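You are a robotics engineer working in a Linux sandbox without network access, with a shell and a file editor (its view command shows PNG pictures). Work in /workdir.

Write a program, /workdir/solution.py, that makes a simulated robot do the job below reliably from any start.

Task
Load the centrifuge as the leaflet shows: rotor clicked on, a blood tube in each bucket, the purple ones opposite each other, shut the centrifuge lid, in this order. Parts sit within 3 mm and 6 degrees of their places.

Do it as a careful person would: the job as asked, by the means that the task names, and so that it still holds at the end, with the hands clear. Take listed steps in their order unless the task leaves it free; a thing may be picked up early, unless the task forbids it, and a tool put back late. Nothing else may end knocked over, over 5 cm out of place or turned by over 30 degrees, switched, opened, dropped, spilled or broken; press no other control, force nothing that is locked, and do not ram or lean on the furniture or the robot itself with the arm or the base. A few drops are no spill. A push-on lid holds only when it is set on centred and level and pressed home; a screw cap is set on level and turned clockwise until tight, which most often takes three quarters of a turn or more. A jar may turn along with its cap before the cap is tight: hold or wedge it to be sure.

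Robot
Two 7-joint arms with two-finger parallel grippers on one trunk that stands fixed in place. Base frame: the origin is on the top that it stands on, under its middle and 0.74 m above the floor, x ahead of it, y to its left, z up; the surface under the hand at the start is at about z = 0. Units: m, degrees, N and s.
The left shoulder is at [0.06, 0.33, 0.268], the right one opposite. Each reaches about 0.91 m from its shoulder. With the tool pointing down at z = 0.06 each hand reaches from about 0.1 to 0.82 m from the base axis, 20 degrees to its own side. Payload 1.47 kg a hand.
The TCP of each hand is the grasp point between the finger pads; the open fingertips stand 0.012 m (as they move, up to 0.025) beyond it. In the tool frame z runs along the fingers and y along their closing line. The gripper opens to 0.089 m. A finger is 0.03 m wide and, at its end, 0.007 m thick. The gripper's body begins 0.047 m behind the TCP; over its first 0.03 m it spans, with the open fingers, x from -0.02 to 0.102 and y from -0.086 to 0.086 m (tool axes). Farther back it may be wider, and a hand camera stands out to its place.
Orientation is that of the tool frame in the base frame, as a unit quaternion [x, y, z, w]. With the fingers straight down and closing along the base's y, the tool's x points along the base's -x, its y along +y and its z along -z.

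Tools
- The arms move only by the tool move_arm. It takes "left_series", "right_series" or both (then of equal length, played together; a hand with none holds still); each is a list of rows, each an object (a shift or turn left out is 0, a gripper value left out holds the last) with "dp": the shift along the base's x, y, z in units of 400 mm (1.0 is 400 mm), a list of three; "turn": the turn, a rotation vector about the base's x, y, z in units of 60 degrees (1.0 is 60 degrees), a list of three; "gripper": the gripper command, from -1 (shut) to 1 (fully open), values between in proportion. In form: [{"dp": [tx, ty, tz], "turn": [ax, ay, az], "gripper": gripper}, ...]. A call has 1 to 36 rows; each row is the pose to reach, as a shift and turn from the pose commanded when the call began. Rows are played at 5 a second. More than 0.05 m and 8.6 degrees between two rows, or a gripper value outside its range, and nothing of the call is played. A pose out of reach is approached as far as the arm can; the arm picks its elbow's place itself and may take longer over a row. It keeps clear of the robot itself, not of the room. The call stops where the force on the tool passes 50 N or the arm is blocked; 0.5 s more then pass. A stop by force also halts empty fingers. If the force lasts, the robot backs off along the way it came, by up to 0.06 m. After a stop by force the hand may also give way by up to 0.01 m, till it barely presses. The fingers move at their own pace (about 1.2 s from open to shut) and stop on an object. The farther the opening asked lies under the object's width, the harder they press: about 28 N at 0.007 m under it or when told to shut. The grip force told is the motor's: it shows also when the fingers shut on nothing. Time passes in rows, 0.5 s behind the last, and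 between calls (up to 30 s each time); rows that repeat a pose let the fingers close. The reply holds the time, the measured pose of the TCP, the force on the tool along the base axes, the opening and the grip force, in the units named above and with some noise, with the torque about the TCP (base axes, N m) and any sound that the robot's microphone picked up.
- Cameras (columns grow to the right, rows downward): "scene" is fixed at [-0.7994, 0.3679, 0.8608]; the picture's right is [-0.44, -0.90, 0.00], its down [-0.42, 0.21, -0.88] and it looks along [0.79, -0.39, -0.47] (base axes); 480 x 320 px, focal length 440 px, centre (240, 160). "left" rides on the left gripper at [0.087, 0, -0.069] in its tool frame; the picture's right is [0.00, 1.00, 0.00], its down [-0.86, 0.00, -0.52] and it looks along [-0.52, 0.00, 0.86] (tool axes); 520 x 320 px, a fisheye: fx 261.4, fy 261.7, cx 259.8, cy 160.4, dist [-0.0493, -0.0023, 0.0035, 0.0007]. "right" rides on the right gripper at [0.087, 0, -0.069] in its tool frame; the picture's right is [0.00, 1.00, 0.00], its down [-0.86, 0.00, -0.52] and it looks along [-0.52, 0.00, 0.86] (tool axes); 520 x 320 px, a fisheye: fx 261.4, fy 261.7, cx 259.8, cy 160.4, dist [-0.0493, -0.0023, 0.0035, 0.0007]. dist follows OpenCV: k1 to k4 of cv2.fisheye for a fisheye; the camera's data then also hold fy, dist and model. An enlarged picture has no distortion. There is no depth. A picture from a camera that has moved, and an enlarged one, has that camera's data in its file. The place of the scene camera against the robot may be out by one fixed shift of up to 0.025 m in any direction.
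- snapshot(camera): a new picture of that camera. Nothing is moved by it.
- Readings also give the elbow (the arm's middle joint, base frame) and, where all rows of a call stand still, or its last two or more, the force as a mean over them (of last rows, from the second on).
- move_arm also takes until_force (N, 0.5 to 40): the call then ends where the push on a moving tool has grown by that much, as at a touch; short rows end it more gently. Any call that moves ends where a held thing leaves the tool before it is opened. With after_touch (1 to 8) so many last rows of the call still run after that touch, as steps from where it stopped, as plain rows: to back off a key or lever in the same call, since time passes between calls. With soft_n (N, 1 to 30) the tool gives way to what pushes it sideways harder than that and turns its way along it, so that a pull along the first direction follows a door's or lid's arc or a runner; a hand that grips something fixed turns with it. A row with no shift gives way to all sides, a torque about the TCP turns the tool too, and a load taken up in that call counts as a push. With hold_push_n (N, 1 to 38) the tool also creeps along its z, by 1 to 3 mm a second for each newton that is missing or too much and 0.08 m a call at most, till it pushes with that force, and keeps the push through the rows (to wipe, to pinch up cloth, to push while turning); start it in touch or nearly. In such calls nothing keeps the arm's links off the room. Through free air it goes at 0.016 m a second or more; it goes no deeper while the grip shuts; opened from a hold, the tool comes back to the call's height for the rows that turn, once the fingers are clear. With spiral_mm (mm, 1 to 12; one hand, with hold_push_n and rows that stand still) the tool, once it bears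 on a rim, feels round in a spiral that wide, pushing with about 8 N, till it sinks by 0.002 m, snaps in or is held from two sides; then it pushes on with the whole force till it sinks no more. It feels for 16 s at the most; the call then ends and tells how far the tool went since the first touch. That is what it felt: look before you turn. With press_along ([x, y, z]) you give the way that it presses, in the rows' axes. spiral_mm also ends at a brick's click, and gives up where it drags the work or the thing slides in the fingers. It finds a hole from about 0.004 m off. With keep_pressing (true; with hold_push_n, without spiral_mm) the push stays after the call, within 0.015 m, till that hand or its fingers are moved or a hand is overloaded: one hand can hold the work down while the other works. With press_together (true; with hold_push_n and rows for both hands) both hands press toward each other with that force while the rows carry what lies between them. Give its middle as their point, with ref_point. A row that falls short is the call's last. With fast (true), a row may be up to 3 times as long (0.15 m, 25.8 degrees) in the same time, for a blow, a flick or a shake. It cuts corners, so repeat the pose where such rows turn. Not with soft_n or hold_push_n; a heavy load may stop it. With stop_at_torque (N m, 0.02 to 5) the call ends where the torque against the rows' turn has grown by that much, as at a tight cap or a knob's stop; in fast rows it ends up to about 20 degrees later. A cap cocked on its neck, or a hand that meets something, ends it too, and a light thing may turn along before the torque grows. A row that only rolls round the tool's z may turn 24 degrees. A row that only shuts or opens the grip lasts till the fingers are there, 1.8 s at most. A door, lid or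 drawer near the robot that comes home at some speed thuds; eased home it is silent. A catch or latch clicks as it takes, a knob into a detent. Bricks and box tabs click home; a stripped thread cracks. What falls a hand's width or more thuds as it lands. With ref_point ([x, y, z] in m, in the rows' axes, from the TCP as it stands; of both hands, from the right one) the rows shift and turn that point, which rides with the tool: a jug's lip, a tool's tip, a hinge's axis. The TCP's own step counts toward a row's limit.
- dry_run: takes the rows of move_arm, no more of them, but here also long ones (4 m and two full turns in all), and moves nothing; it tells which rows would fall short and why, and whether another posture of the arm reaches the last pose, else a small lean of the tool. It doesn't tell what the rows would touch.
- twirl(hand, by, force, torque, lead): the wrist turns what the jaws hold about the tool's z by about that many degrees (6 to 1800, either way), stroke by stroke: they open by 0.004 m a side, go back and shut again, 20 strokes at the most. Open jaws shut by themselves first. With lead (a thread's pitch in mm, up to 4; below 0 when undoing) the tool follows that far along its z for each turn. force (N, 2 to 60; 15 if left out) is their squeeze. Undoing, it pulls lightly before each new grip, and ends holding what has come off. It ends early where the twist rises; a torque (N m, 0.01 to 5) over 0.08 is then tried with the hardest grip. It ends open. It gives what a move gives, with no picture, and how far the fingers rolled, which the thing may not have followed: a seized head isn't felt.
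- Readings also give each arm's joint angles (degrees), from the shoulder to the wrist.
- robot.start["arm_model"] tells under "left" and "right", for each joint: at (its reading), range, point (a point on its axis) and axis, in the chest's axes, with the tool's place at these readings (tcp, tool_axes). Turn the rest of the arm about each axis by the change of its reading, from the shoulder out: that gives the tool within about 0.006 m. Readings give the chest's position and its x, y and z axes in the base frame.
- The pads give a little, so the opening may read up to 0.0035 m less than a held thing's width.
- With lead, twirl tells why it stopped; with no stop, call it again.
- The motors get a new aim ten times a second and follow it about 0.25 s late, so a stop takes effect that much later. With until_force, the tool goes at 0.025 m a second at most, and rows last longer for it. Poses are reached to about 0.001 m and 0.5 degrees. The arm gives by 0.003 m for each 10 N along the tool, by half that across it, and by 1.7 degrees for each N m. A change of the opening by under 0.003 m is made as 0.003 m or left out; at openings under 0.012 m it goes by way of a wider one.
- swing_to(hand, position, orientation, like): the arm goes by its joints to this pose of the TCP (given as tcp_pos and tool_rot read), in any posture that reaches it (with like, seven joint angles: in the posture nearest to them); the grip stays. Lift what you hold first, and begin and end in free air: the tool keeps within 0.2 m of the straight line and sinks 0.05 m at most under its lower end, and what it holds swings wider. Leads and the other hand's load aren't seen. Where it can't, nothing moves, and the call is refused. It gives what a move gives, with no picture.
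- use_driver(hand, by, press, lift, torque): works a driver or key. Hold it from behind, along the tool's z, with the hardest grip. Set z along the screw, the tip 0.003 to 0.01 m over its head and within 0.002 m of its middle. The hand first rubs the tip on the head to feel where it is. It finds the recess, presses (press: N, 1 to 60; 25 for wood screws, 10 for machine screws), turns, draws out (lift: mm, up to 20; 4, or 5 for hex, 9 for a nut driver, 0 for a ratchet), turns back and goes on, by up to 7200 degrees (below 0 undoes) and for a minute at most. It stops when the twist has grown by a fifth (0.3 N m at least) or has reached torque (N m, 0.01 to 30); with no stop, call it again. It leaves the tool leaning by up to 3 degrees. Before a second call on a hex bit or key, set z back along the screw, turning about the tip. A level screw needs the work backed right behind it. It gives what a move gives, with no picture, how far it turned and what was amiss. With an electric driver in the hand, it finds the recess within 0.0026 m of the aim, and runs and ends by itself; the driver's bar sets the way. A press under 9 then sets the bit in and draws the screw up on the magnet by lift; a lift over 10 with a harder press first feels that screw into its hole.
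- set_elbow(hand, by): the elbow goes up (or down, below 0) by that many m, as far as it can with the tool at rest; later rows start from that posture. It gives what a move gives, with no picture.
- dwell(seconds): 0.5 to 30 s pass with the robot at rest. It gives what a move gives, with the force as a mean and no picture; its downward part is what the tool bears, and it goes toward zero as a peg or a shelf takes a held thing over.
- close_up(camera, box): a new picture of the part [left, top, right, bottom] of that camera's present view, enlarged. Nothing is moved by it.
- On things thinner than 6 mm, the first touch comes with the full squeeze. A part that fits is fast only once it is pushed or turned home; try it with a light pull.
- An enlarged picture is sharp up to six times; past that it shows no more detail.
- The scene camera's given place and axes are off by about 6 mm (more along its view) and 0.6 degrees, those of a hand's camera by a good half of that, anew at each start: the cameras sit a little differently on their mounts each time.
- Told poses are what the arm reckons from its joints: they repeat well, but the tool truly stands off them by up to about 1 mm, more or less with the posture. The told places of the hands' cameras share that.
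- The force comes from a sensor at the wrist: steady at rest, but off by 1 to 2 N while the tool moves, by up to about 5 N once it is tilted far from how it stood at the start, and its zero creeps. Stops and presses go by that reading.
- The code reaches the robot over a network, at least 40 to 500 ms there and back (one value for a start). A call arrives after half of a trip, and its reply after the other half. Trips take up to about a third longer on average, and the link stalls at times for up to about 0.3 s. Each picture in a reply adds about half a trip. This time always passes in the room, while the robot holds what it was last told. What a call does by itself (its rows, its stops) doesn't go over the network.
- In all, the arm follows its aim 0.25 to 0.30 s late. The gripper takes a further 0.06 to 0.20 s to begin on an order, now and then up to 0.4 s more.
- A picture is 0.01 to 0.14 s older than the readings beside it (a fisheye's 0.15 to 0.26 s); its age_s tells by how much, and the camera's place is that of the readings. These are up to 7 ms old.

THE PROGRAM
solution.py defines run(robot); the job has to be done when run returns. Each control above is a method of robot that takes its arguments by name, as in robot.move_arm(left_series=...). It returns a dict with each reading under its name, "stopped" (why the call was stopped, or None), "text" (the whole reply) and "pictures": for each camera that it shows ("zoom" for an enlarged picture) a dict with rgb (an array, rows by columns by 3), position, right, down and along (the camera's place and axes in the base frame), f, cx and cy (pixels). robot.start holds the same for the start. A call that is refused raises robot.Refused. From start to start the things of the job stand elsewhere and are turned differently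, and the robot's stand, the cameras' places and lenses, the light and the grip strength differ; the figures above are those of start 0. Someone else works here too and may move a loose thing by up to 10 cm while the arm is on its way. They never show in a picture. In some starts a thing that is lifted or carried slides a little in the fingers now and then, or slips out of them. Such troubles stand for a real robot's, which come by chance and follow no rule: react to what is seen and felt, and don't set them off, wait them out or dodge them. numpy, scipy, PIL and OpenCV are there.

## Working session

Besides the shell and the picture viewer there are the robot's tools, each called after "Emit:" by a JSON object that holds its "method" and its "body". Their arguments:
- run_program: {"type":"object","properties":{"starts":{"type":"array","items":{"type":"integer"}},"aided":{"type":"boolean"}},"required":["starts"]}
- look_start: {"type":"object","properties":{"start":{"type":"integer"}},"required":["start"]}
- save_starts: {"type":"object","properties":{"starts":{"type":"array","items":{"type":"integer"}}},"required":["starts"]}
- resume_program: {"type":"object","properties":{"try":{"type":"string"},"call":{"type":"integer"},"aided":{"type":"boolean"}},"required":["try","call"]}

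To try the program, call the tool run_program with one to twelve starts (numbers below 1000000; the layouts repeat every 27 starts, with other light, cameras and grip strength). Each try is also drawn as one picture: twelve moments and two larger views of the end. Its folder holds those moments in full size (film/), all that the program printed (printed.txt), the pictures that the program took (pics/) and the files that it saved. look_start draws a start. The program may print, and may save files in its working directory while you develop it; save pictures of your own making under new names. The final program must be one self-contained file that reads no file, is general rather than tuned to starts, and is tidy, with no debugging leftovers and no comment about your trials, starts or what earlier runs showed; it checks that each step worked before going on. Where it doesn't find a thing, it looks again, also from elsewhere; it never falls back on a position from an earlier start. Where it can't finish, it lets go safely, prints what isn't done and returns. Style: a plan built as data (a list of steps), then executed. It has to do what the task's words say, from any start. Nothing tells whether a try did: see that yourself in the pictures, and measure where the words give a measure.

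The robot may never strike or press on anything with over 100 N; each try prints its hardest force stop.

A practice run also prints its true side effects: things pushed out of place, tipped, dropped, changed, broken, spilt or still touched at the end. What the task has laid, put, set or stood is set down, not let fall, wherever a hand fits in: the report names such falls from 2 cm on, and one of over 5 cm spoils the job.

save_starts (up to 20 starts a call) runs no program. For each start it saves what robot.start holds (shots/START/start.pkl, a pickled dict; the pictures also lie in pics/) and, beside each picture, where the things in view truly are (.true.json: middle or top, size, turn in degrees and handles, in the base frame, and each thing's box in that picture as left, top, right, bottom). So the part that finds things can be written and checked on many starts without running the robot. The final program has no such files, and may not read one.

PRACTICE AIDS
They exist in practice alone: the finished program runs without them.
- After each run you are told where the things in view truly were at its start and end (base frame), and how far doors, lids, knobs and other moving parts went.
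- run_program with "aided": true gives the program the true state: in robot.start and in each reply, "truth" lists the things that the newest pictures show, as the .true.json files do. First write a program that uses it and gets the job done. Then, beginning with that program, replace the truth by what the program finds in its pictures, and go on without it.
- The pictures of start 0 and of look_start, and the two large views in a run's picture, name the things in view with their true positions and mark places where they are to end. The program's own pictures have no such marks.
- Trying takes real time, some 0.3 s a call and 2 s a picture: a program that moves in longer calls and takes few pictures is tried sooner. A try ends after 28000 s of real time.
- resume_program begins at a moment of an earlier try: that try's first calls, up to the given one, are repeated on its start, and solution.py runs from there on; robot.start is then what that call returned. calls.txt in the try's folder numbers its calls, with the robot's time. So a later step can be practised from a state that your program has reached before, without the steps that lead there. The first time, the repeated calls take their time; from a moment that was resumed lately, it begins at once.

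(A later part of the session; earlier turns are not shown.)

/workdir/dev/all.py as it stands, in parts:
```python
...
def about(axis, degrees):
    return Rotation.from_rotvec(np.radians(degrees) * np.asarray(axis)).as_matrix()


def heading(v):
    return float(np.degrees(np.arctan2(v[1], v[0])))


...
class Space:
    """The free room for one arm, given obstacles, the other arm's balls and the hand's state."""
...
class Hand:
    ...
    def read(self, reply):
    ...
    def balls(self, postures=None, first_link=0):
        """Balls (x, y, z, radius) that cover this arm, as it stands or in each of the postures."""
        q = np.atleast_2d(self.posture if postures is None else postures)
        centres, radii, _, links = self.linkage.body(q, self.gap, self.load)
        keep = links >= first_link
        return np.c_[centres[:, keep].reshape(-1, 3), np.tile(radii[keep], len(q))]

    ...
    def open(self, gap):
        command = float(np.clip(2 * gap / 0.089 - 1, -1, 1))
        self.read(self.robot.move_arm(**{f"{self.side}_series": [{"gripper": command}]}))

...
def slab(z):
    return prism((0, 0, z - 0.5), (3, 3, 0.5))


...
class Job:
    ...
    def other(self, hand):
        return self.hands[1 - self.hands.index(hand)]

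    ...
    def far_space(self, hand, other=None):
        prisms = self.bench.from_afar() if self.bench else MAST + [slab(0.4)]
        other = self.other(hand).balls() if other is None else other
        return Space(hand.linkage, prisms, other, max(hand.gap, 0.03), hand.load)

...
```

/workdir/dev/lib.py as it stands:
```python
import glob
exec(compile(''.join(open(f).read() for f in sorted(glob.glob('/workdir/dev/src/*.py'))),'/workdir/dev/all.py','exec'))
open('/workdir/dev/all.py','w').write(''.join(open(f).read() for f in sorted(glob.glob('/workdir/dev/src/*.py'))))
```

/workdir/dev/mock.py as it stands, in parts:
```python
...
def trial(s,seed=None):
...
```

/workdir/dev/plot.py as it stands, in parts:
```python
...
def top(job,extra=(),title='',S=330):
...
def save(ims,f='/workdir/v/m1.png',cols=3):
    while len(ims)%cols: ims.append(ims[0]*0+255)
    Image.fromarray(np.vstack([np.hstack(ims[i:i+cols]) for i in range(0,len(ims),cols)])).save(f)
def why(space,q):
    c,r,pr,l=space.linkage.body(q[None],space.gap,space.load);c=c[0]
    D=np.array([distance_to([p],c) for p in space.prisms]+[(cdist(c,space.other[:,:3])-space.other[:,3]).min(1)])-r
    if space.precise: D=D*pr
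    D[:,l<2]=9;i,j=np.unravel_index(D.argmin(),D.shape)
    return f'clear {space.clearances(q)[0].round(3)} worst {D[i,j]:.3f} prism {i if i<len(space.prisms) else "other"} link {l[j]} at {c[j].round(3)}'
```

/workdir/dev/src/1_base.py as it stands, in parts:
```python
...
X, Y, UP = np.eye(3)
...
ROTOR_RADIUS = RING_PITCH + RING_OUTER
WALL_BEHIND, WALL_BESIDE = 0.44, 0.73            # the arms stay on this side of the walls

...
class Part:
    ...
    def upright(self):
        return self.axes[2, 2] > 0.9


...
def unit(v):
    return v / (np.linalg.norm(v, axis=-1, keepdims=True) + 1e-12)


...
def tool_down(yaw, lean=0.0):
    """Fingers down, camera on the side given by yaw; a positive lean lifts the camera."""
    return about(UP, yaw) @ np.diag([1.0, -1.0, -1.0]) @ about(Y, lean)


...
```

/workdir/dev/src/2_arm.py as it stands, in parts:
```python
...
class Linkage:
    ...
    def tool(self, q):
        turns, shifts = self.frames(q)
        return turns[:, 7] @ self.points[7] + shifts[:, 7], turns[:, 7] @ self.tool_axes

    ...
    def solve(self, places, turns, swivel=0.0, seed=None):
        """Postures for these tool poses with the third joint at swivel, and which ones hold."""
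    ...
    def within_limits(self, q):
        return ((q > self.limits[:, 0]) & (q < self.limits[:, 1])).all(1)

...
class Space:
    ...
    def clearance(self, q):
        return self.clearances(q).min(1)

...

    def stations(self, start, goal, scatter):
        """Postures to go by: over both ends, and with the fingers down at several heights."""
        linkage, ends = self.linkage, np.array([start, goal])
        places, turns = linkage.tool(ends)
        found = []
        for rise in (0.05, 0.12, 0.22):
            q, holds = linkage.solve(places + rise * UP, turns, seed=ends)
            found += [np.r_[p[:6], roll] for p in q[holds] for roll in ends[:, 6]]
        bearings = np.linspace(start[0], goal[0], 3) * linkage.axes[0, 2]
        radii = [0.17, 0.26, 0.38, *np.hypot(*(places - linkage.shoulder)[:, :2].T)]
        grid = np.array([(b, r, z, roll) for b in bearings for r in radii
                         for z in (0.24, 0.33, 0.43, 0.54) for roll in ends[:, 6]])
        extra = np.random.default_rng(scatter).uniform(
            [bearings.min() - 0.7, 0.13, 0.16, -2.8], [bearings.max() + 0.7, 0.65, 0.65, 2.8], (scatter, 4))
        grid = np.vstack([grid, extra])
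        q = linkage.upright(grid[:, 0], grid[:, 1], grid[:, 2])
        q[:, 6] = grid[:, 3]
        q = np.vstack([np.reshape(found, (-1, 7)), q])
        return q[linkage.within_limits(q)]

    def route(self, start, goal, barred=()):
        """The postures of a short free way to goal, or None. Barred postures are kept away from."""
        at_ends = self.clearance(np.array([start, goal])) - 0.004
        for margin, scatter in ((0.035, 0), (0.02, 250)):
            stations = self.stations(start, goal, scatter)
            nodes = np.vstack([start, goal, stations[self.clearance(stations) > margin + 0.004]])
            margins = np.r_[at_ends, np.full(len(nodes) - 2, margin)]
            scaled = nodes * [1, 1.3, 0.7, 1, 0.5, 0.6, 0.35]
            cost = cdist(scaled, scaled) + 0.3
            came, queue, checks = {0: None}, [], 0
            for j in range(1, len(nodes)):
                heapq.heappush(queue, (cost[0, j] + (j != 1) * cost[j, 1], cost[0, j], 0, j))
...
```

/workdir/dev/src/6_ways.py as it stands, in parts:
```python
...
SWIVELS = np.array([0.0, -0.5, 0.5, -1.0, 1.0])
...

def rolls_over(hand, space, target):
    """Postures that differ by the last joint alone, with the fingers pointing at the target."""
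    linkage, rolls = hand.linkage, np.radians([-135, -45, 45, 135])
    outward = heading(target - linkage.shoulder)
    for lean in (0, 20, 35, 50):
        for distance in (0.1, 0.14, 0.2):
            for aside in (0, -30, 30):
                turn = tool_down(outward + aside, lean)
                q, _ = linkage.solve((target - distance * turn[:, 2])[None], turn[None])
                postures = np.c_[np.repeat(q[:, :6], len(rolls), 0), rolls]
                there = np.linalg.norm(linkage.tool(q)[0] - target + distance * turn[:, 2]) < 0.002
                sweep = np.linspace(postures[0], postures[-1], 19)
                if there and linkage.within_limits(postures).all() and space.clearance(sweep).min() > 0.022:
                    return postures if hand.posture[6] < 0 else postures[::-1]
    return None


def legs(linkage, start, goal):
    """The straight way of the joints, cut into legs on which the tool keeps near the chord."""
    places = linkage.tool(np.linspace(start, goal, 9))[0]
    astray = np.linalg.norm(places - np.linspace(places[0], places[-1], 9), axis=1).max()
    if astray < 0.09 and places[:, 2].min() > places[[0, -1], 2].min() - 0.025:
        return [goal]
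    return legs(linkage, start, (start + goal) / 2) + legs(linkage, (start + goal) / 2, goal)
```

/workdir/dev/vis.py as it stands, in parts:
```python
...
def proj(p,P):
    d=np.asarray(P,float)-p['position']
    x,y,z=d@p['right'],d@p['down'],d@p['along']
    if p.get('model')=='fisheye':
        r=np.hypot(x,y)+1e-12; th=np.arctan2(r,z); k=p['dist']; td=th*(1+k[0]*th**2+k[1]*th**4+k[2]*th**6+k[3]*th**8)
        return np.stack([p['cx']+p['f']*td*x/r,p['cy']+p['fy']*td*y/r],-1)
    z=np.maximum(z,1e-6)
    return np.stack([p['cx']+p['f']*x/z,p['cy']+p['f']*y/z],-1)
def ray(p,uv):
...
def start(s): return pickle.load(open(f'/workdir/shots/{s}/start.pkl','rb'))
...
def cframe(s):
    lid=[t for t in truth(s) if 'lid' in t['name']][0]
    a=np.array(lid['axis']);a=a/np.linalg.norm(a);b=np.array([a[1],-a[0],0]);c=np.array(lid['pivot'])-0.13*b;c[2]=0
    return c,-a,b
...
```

View /workdir/v/m1.png

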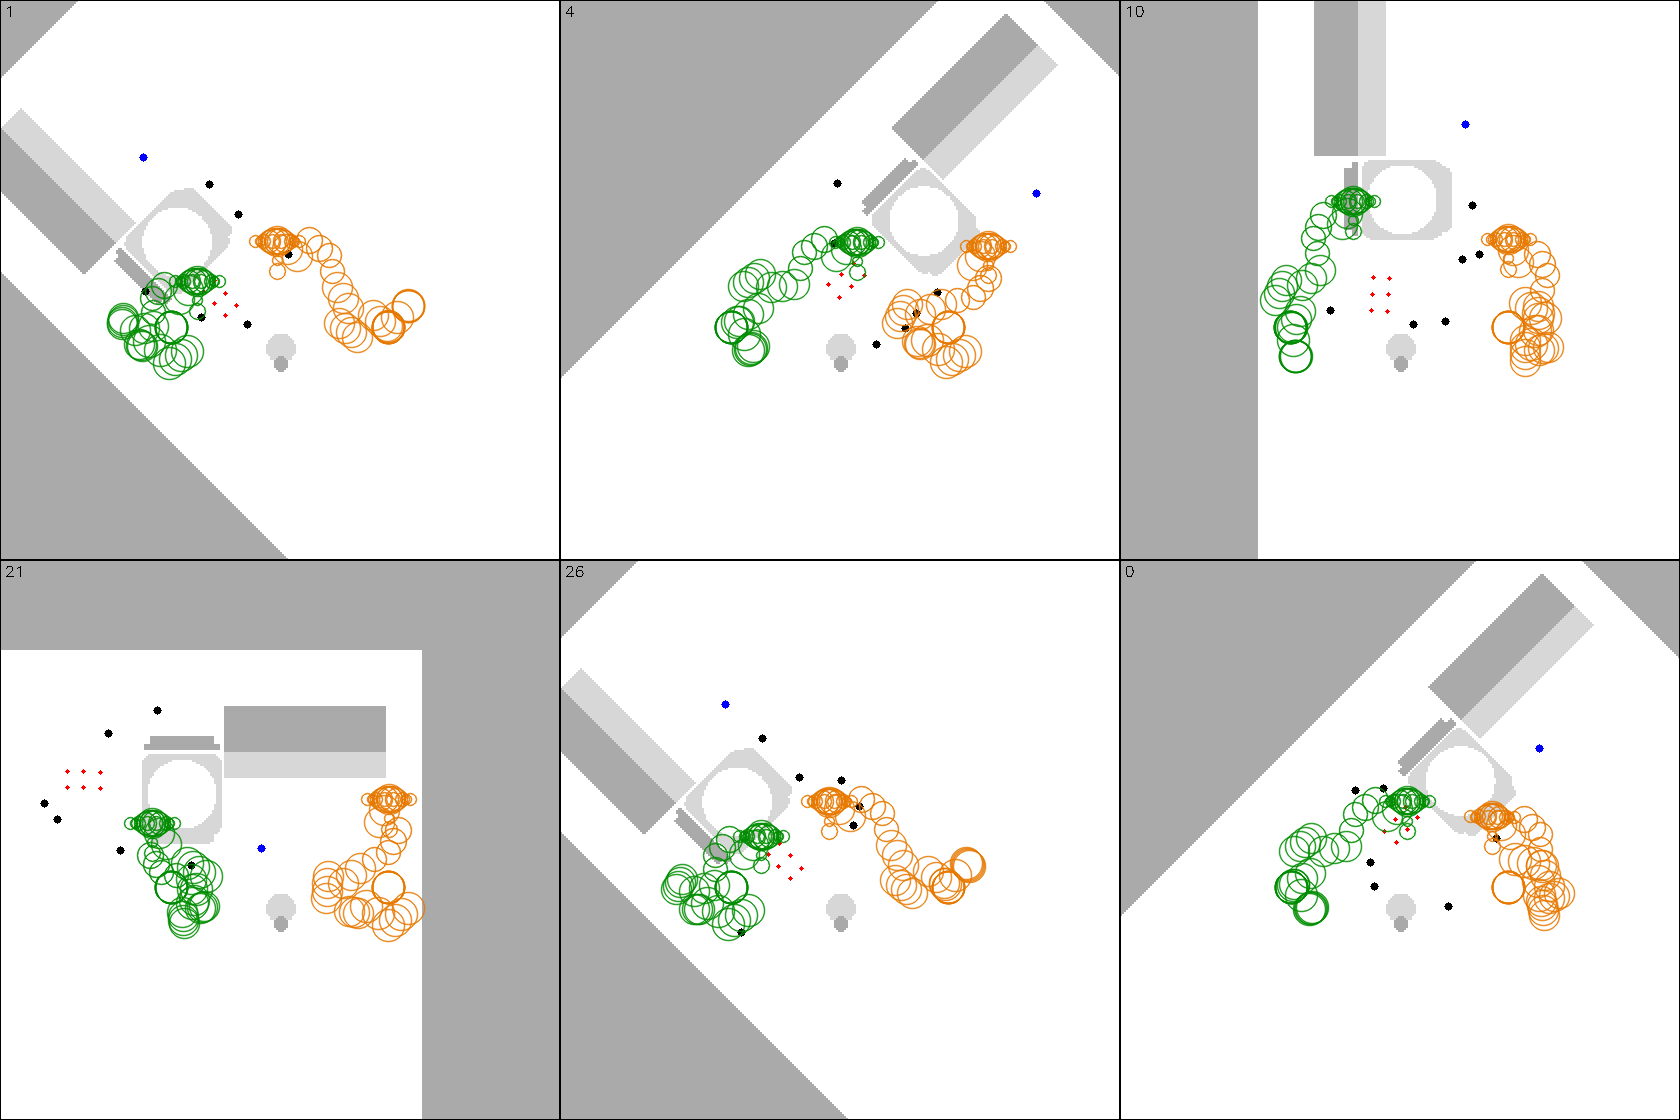

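```bash
cd /workdir/dev; cat > t4.py <<'E'
from mock import *
from plot import *
ims=[]
for s in (1,10,21):
    d=vis.start(s);c,r,b=vis.cframe(s);c=c+0.012*b;R=about(UP,heading(r))
    for cam in ('scene','left','right'):
        p=d['pictures'][cam];k=620/p['rgb'].shape[1];im=cv2.resize(p['rgb'],None,fx=k,fy=k,interpolation=cv2.INTER_CUBIC);im=cv2.copyMakeBorder(im,0,420-im.shape[0],0,0,0)
        for a,e in (((-0.9,0.44,0),(0.73,0.44,0)),((0.73,0.44,0),(0.73,-0.6,0)),((0.73,0.44,0),(0.73,0.44,1))):
            P=c+np.linspace(a,e,50)@R.T;ok=(P-p['position'])@p['along']>0.1
            for u in vis.proj(p,P[ok])*k: cv2.circle(im,(int(u[0]),int(u[1])),1,(255,0,0),-1)
        ims.append(im)
save(ims)
E
python3 t4.py
```

```text
(no output)
```

View /workdir/v/m1.png

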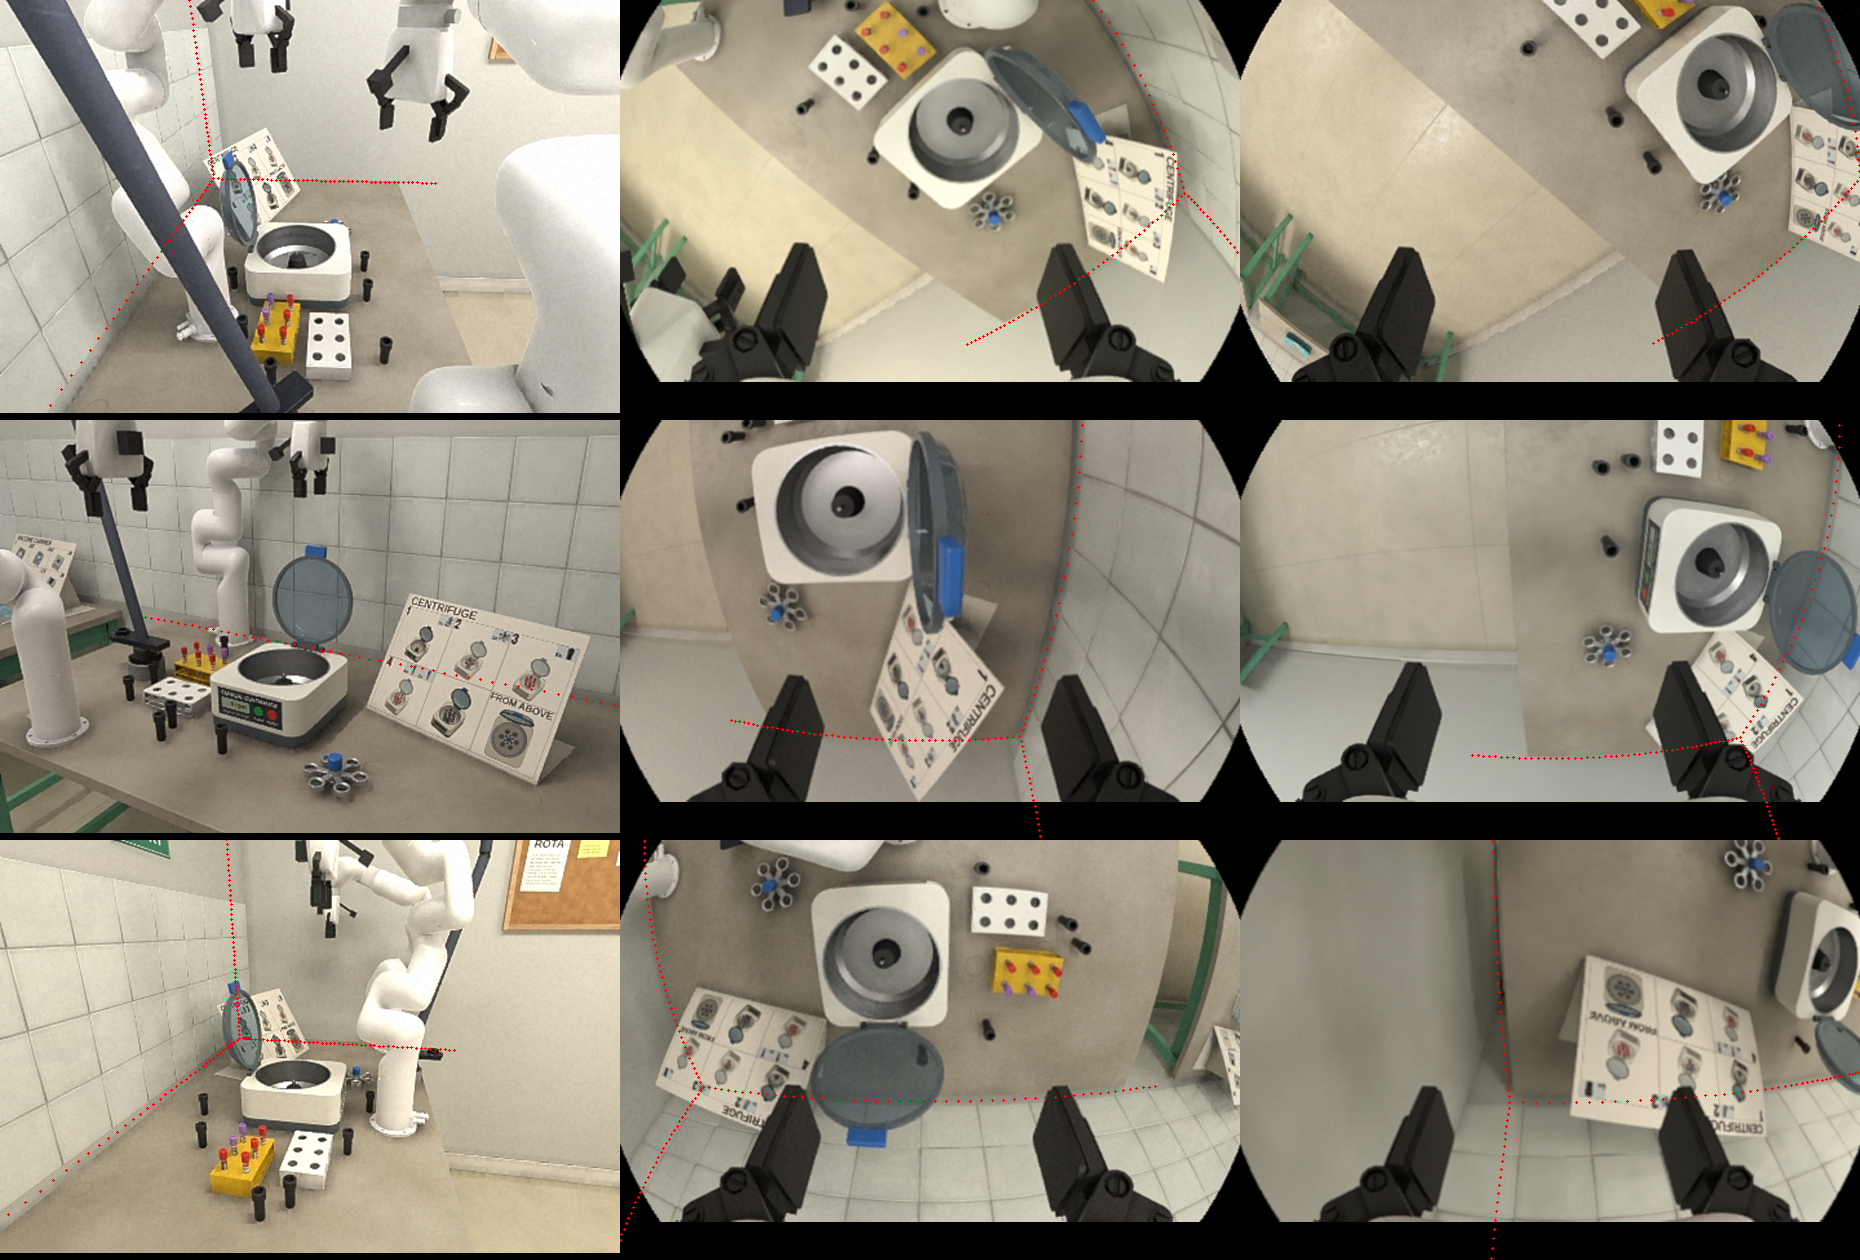

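```bash
cd /workdir/dev; cat > t5.py <<'E'
from mock import *
from plot import *
ims=[]
for s,cam,box in ((21,'right',(120,120,320,320)),(21,'scene',(100,0,300,200)),(10,'left',(250,120,450,320)),(1,'scene',(60,0,260,200)),(22,'left',(250,120,450,320)),(12,'scene',(60,0,260,200))):
    d=vis.start(s);c,r,b=vis.cframe(s);c=c+0.012*b;R=about(UP,heading(r))
    p=d['pictures'][cam];k=3;im=cv2.resize(p['rgb'],None,fx=k,fy=k,interpolation=cv2.INTER_CUBIC)
    lab=cv2.cvtColor(im,cv2.COLOR_RGB2LAB);lab[...,0]=cv2.createCLAHE(3,(6,6)).apply(lab[...,0]);im=cv2.cvtColor(lab,cv2.COLOR_LAB2RGB)
    for (x,y),col in (((0.73,0.44),(255,0,0)),((0.78,0.45),(0,160,0)),((0.83,0.46),(0,0,255))):
        P=c+np.linspace((x,y,-0.3),(x,y,0.9),40)@R.T;ok=(P-p['position'])@p['along']>0.1
        for u in vis.proj(p,P[ok])*k: cv2.circle(im,(int(u[0]),int(u[1])),1,col,-1)
    ims.append(im[box[1]*k:box[3]*k,box[0]*k:box[2]*k])
save(ims)
E
python3 t5.py
```

```text
(no output)
```

View /workdir/v/m1.png

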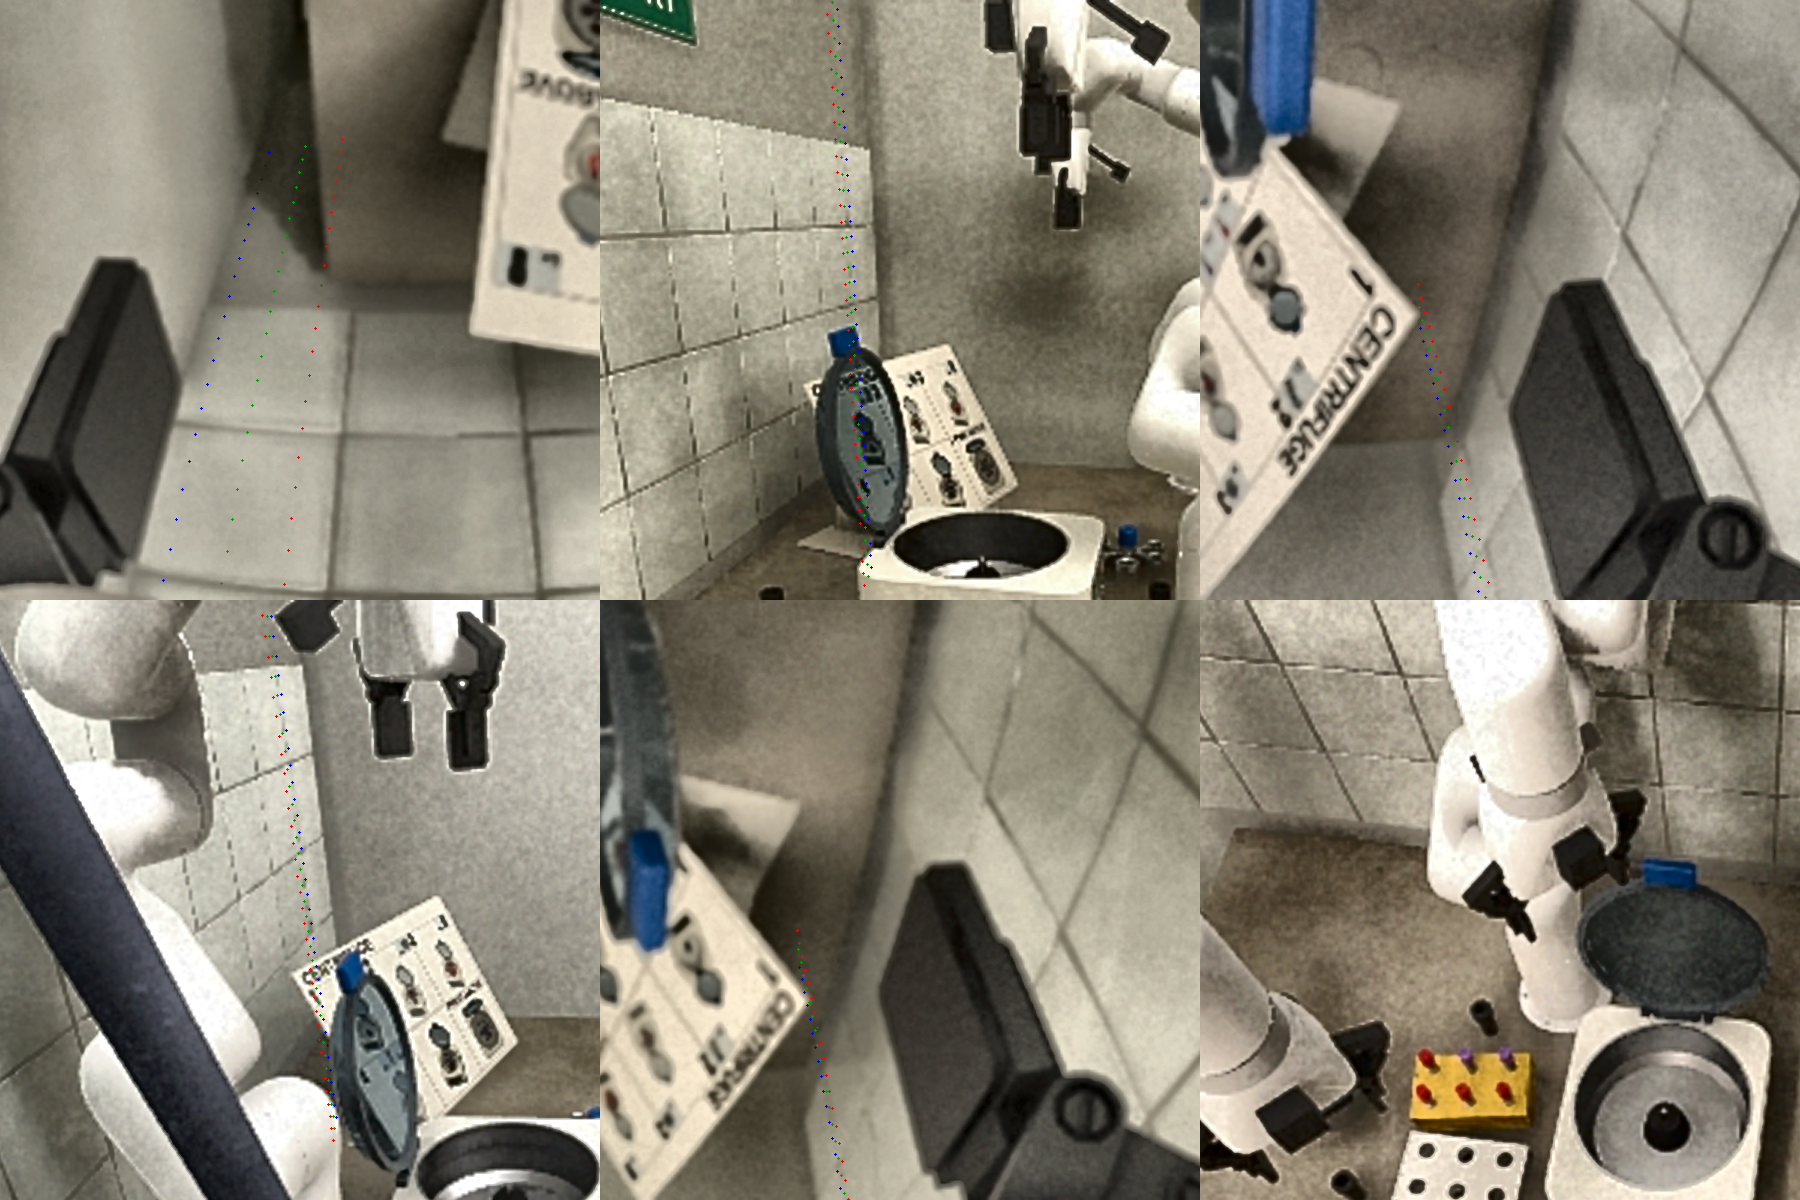

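```bash
cd /workdir/dev; cat > t5.py <<'E'
from mock import *
A=[];Bv=[]
for s,cam,uv in ((21,'right',(194,220)),(21,'scene',(190,50)),(21,'scene',(192.7,98.3)),(1,'scene',(160,21.7)),(1,'scene',(170,100)),(10,'left',(330,286.7))):
    d=vis.start(s);c,r,b=vis.cframe(s);c=c+0.012*b;R=about(UP,heading(r));p=d['pictures'][cam]
    o=(p['position']-c)@R;v=vis.ray(p,np.array(uv,float))@R;n=unit(np.array([v[1],-v[0]]));A.append(n);Bv.append(n@o[:2])
x=np.linalg.lstsq(np.array(A),np.array(Bv),rcond=None)[0];print(x,np.array(A)@x-Bv)
E
python3 t5.py
python3 - <<'E'
p='/workdir/dev/src/1_base.py'; s=open(p).read()
s=s.replace("WALL_BEHIND, WALL_BESIDE = 0.44, 0.73 ","WALL_BEHIND, WALL_BESIDE = 0.43, 0.81 ")
open(p,'w').write(s)
p='/workdir/dev/src/2_arm.py'; s=open(p).read()
old=s[s.index('    def stations'):s.index('    def route')]
new='''    def stations(self, start, goal, scatter):
        """Postures to go by: over both ends, fingers down at several heights, and some at random."""
        linkage, ends = self.linkage, np.array([start, goal])
        places, turns = linkage.tool(ends)
        found = []
        for rise in (0.05, 0.12, 0.22):
            q, holds = linkage.solve(places + rise * UP, turns, seed=ends)
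            found += [np.r_[p[:6], roll] for p in q[holds] for roll in ends[:, 6]]
        bearings = np.linspace(start[0], goal[0], 3) * linkage.axes[0, 2]
        radii = [0.17, 0.26, 0.38, *np.hypot(*(places - linkage.shoulder)[:, :2].T)]
        grid = np.array([(b, r, z, roll) for b in bearings for r in radii
                         for z in (0.24, 0.33, 0.43, 0.54) for roll in ends[:, 6]])
        q = linkage.upright(*grid.T[:3])
        q[:, 6] = grid[:, 3]
        q = np.vstack([ends, np.reshape(found, (-1, 7)), q])
        chance = np.random.default_rng(scatter)
        pairs, share = chance.integers(min(len(q), 2 + 2 * len(found)), size=(2, scatter)), chance.random((scatter, 1))
        strays = share * q[pairs[0]] + (1 - share) * q[pairs[1]]
        strays += chance.normal(0, [0.3, 0.25, 0.3, 0.35, 0.15, 0.25, 0.5], (scatter, 7))
        q = np.vstack([q[2:], strays])
        return q[linkage.within_limits(q) & (linkage.tool(q)[1][:, 2, 2] < -0.6)]

'''
s=s.replace(old,new)
s=s.replace("for margin, scatter in ((0.035, 0), (0.02, 250)):","for margin, scatter in ((0.035, 0), (0.025, 400), (0.012, 700)):")
open(p,'w').write(s)
p='/workdir/dev/src/6_ways.py'; s=open(p).read()
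old=s[s.index('def rolls_over'):s.index('def legs')]
new='''def rolls_over(hand, space, target):
    """Postures that differ by the last joint alone, with the fingers pointing at the target."""
    linkage = hand.linkage
    outward, rolls = heading(target - linkage.shoulder), np.radians(np.linspace(-135, 135, 13))
    tries = np.array([(lean, aside, distance, swivel) for lean in (0, 12, 25, 40, 55) for aside in (0, -40, 40)
                      for distance in (0.1, 0.14, 0.2) for swivel in SWIVELS if lean or not aside])
    turns = np.array([tool_down(outward + aside, lean) for lean, aside, _, _ in tries])
    q, holds = linkage.solve(target - tries[:, 2:3] * turns[:, :, 2], turns, tries[:, 3])
    sweeps = np.repeat(q[holds, None], len(rolls), 1)
    sweeps[:, :, 6] = rolls if hand.posture[6] < 0 else -rolls
    rooms = np.array([space.clearance(sweep).min() for sweep in sweeps])
    if not (rooms > 0.02).any():
        return None
    costs = np.abs(tries[holds]) @ [0.04, 0.005, 10, 1] + 80 * np.maximum(0, 0.04 - rooms) + 100 * (rooms <= 0.02)
    return sweeps[costs.argmin(), ::4]


'''
s=s.replace(old,new)
open(p,'w').write(s)
E
export OMP_NUM_THREADS=1; (python3 mock.py 1 10 21 11 > /tmp/a.txt 2>&1 &  python3 mock.py 4 22 26 12 > /tmp/b.txt 2>&1; wait); cat /tmp/a.txt /tmp/b.txt
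```

```text
[0.82140545 0.41333973] [ 0.00110915 -0.0081528  -0.00914451  0.00270911 -0.00121286  0.0151068 ]
1 L0 R12 L2.7/-15 | !!the other arm is in the way[0.09  0.237] !!b[0.17  0.408] R2.4/15 R4.1/15 R3.9/-15 R1.2 | R1.5/15 R1.7/15 R1.5/15 R2.0/-15 R1.3 R3.3/15 | lid l 3.2 -40 0 swings 62 3536 cpu 65
10 R12 L0 !!no free way for the right arm[ 0.676 -0.197] | !!the other arm is in the way[0.111 0.21 ] !!the other arm is in the way[ 0.068 -0.042] !!the other arm is in the way[ 0.078 -0.137] !!the other arm is in the way[ 0.265 -0.189] !!the other arm is in the way[ 0.281 -0.242] !!the other arm is in the way[ 0.428 -0.219] | !!the other arm is in the way[0.109 0.037] !!the other arm is in the way[0.159 0.035] !!the other arm is in the way[0.209 0.032] !!the other arm is in the way[0.111 0.085] !!the other arm is in the way[0.161 0.082] !!the other arm is in the way[0.211 0.08 ] | !!the other arm is in the way lid r 1.0 20 0 swings 24 764 cpu 21
21 L12 R12 R1.5/15 | !!the other arm is in the way[0.125 0.267] L3.4/15 L6.4/-15 L2.3 L1.1 L1.4 | L0.4 L0.9 L0.2 L0.4 L0.4 L0.3 | lid l 1.9 0 0 swings 60 2730 cpu 50
11 L0 R12 L3.2/-15 | L1.9/-15 L4.5/-15 L4.9/-15 R2.6 R1.2 L3.8 | R4.4/-15 R2.0/-15 R1.6/-15 R0.5 R0.3 R1.6/15 | lid l 2.9 -40 0 swings 71 3184 cpu 22
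4 R12 L12 R1.4 | R5.3/30 !!b[ 0.167 -0.294] L5.6/-15 R4.2 R1.1 L3.0 | R1.5 R0.4 R0.4 R0.3 R0.2 R0.2 | lid r 0.8 0 0 swings 64 3013 cpu 14
22 R12 L0 !!no free way for the right arm[ 0.714 -0.069] | !!the other arm is in the way[0.211 0.142] !!the other arm is in the way[ 0.104 -0.008] !!the other arm is in the way[ 0.021 -0.113] L2.8/-15 !!the other arm is in the way[ 0.37  -0.224] !!the other arm is in the way[ 0.433 -0.201] | !!the other arm is in the way[0.18  0.027] !!the other arm is in the way[0.23  0.026] !!the other arm is in the way[0.28  0.026] !!the other arm is in the way[0.18  0.075] !!the other arm is in the way[0.23  0.074] !!the other arm is in the way[0.28  0.074] | !!the other arm is in the way lid r 0.9 -20 0 swings 33 1407 cpu 28
26 L0 R12 L3.1/15 | R8.3/30 R4.2/15 R4.0/-15 R1.4 R2.2/15 R3.3/15 | R1.7/15 R1.7/15 R1.5/15 R1.5/15 R0.9 R2.5/15 | lid l 3.2 40 0 swings 68 3307 cpu 48
12 L0 R12 L2.7/15 | R6.5/-15 R4.1/15 R3.9/-15 R1.4 R1.3 R3.5/-15 | R2.1/15 R1.6/15 R1.6/15 R1.0 R0.4 R2.1/-15 | lid l 3.2 40 0 swings 61 3415 cpu 35
```

```bash
cd /workdir/dev; cat > t6.py <<'E'
from mock import *
from plot import *
ims=[]
def mw(self,hand,postures):
    idle=self.other(hand);q0=idle.posture.copy();t=time.time();old(self,hand,postures)
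    sp=Space(hand.linkage,[slab(-1)],idle.balls(),hand.gap);cl=sp.clearance(postures)
    if cl.min()<0.008 and len(ims)<3:
        print('idle',idle.side,np.degrees(q0).round(),np.degrees(idle.posture).round(),why(sp,postures[cl.argmin()]),round(time.time()-t,1));ims.append(top(self,[hand.balls(postures[cl.argmin()])]))
        grid = np.array([(b, r, z) for b in np.radians(np.arange(-165, 166, 15)) for r, z in ((0.18, 0.5), (0.3, 0.35), (0.3, 0.5), (0.42, 0.3))])
        parks = idle.linkage.upright(*grid.T);print((self.far_space(idle).clearance(parks)*1000).round().reshape(-1,4).T)
        raise SystemExit
old=Job.make_way;Job.make_way=mw
for s in (10,1,21):
    try: trial(s)
    except SystemExit: pass
save(ims)
E
OMP_NUM_THREADS=1 python3 t6.py
```

```text
idle left [ 41.   7.   0.  94.  -0.  80. 135.] [ 41.   7.   0.  94.  -0.  80. 135.] clear [-0.015 -0.014] worst -0.015 prism other link 6 at [ 0.498 -0.051  0.395] 0.0
[[ -62.  -74.  -78.  -93. -110. -115. -131. -134. -126. -105.  -74.  -35.
   -36.  -72. -121. -164. -191. -200. -191. -164. -121.  -72.  -41.]
 [ -58.  -67.  -67.  -60.  -71.  -75.  -92. -100.  -98.  -85.  -64.  -35.
   -67. -132. -206. -268. -307. -320. -307. -268. -206. -132.  -67.]
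 [ -53.  -57.  -53.  -43.  -32.  -34.  -43.  -56.  -61.  -60.  -51.  -35.
   -67. -132. -206. -268. -307. -320. -307. -268. -206. -132.  -67.]
 [ -46.  -44.  -35.  -67.  -26.  -82.  -30.    0.  -16.  -29.  -34.  -35.
   -98. -192. -291. -372. -423. -440. -423. -372. -291. -192.  -98.]]
idle left [ 60. -11.   0. 117.   0.  74. -20.] [ 60. -11.   0. 117.   0.  74. -20.] clear [-0.015  0.151] worst -0.015 prism other link 4 at [0.196 0.052 0.481] 8.2
[[ -14.  -12.   -4.   18.   41.   27.   12.   12.   22.   -0.  -19.  -34.
   -37.  -43.  -52.  -61.  -57.  -52.  -59.  -60.  -61.  -52.  -33.]
 [   4.   14.   18.  -16.   15.  -24.  -51.  -47.   13.    0.  -18.  -33.
   -36.  -43.  -45.  -49.  -39.  -67. -129. -168. -181. -168. -129.]
 [  14.   37.    2.  -37.  -10.  -31.  -17.   21.   23.    1.  -18.  -33.
   -36.  -43.  -41.  -36.  -29.  -67. -129. -168. -181. -168. -129.]
 [ -46.   56.  -18.  -67.  -42.  -82.  -15.   45.   24.    2.  -17.  -32.
   -37.  -43.  -38.  -24.  -46. -152. -233. -284. -301. -284. -233.]]
idle right [ 62.  36.   0.  71.  11.  62. -47.] [ 45. -11.   0. 117.   0.  74. -47.] clear [0.006 0.272] worst 0.185 prism other link 5 at [0.129 0.141 0.306] 20.1
[[  64.   20.  -36.  -79. -106. -115. -106.  -79.  -36.   20.   44.   42.
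    23.   11.    7.   -8.  -24.  -30.  -46.  -49.  -40.  -20.   11.]
 [  33.  -40. -121. -183. -222. -235. -222. -183. -121.  -40.   22.   42.
    27.   19.   18.   25.   14.   10.   -7.  -17.  -12.   -0.   21.]
 [  33.  -40. -121. -183. -222. -235. -222. -183. -121.  -40.   22.   42.
    32.   28.   32.   42.   53.   51.   36.  -37.    2.   25.   34.]
 [   2. -100. -206. -287. -338. -355. -338. -287. -206. -100.   -9.   -6.
     4.   39.   50.   65.   71.   39.   16.  -67.  -19.   58.   51.]]
```

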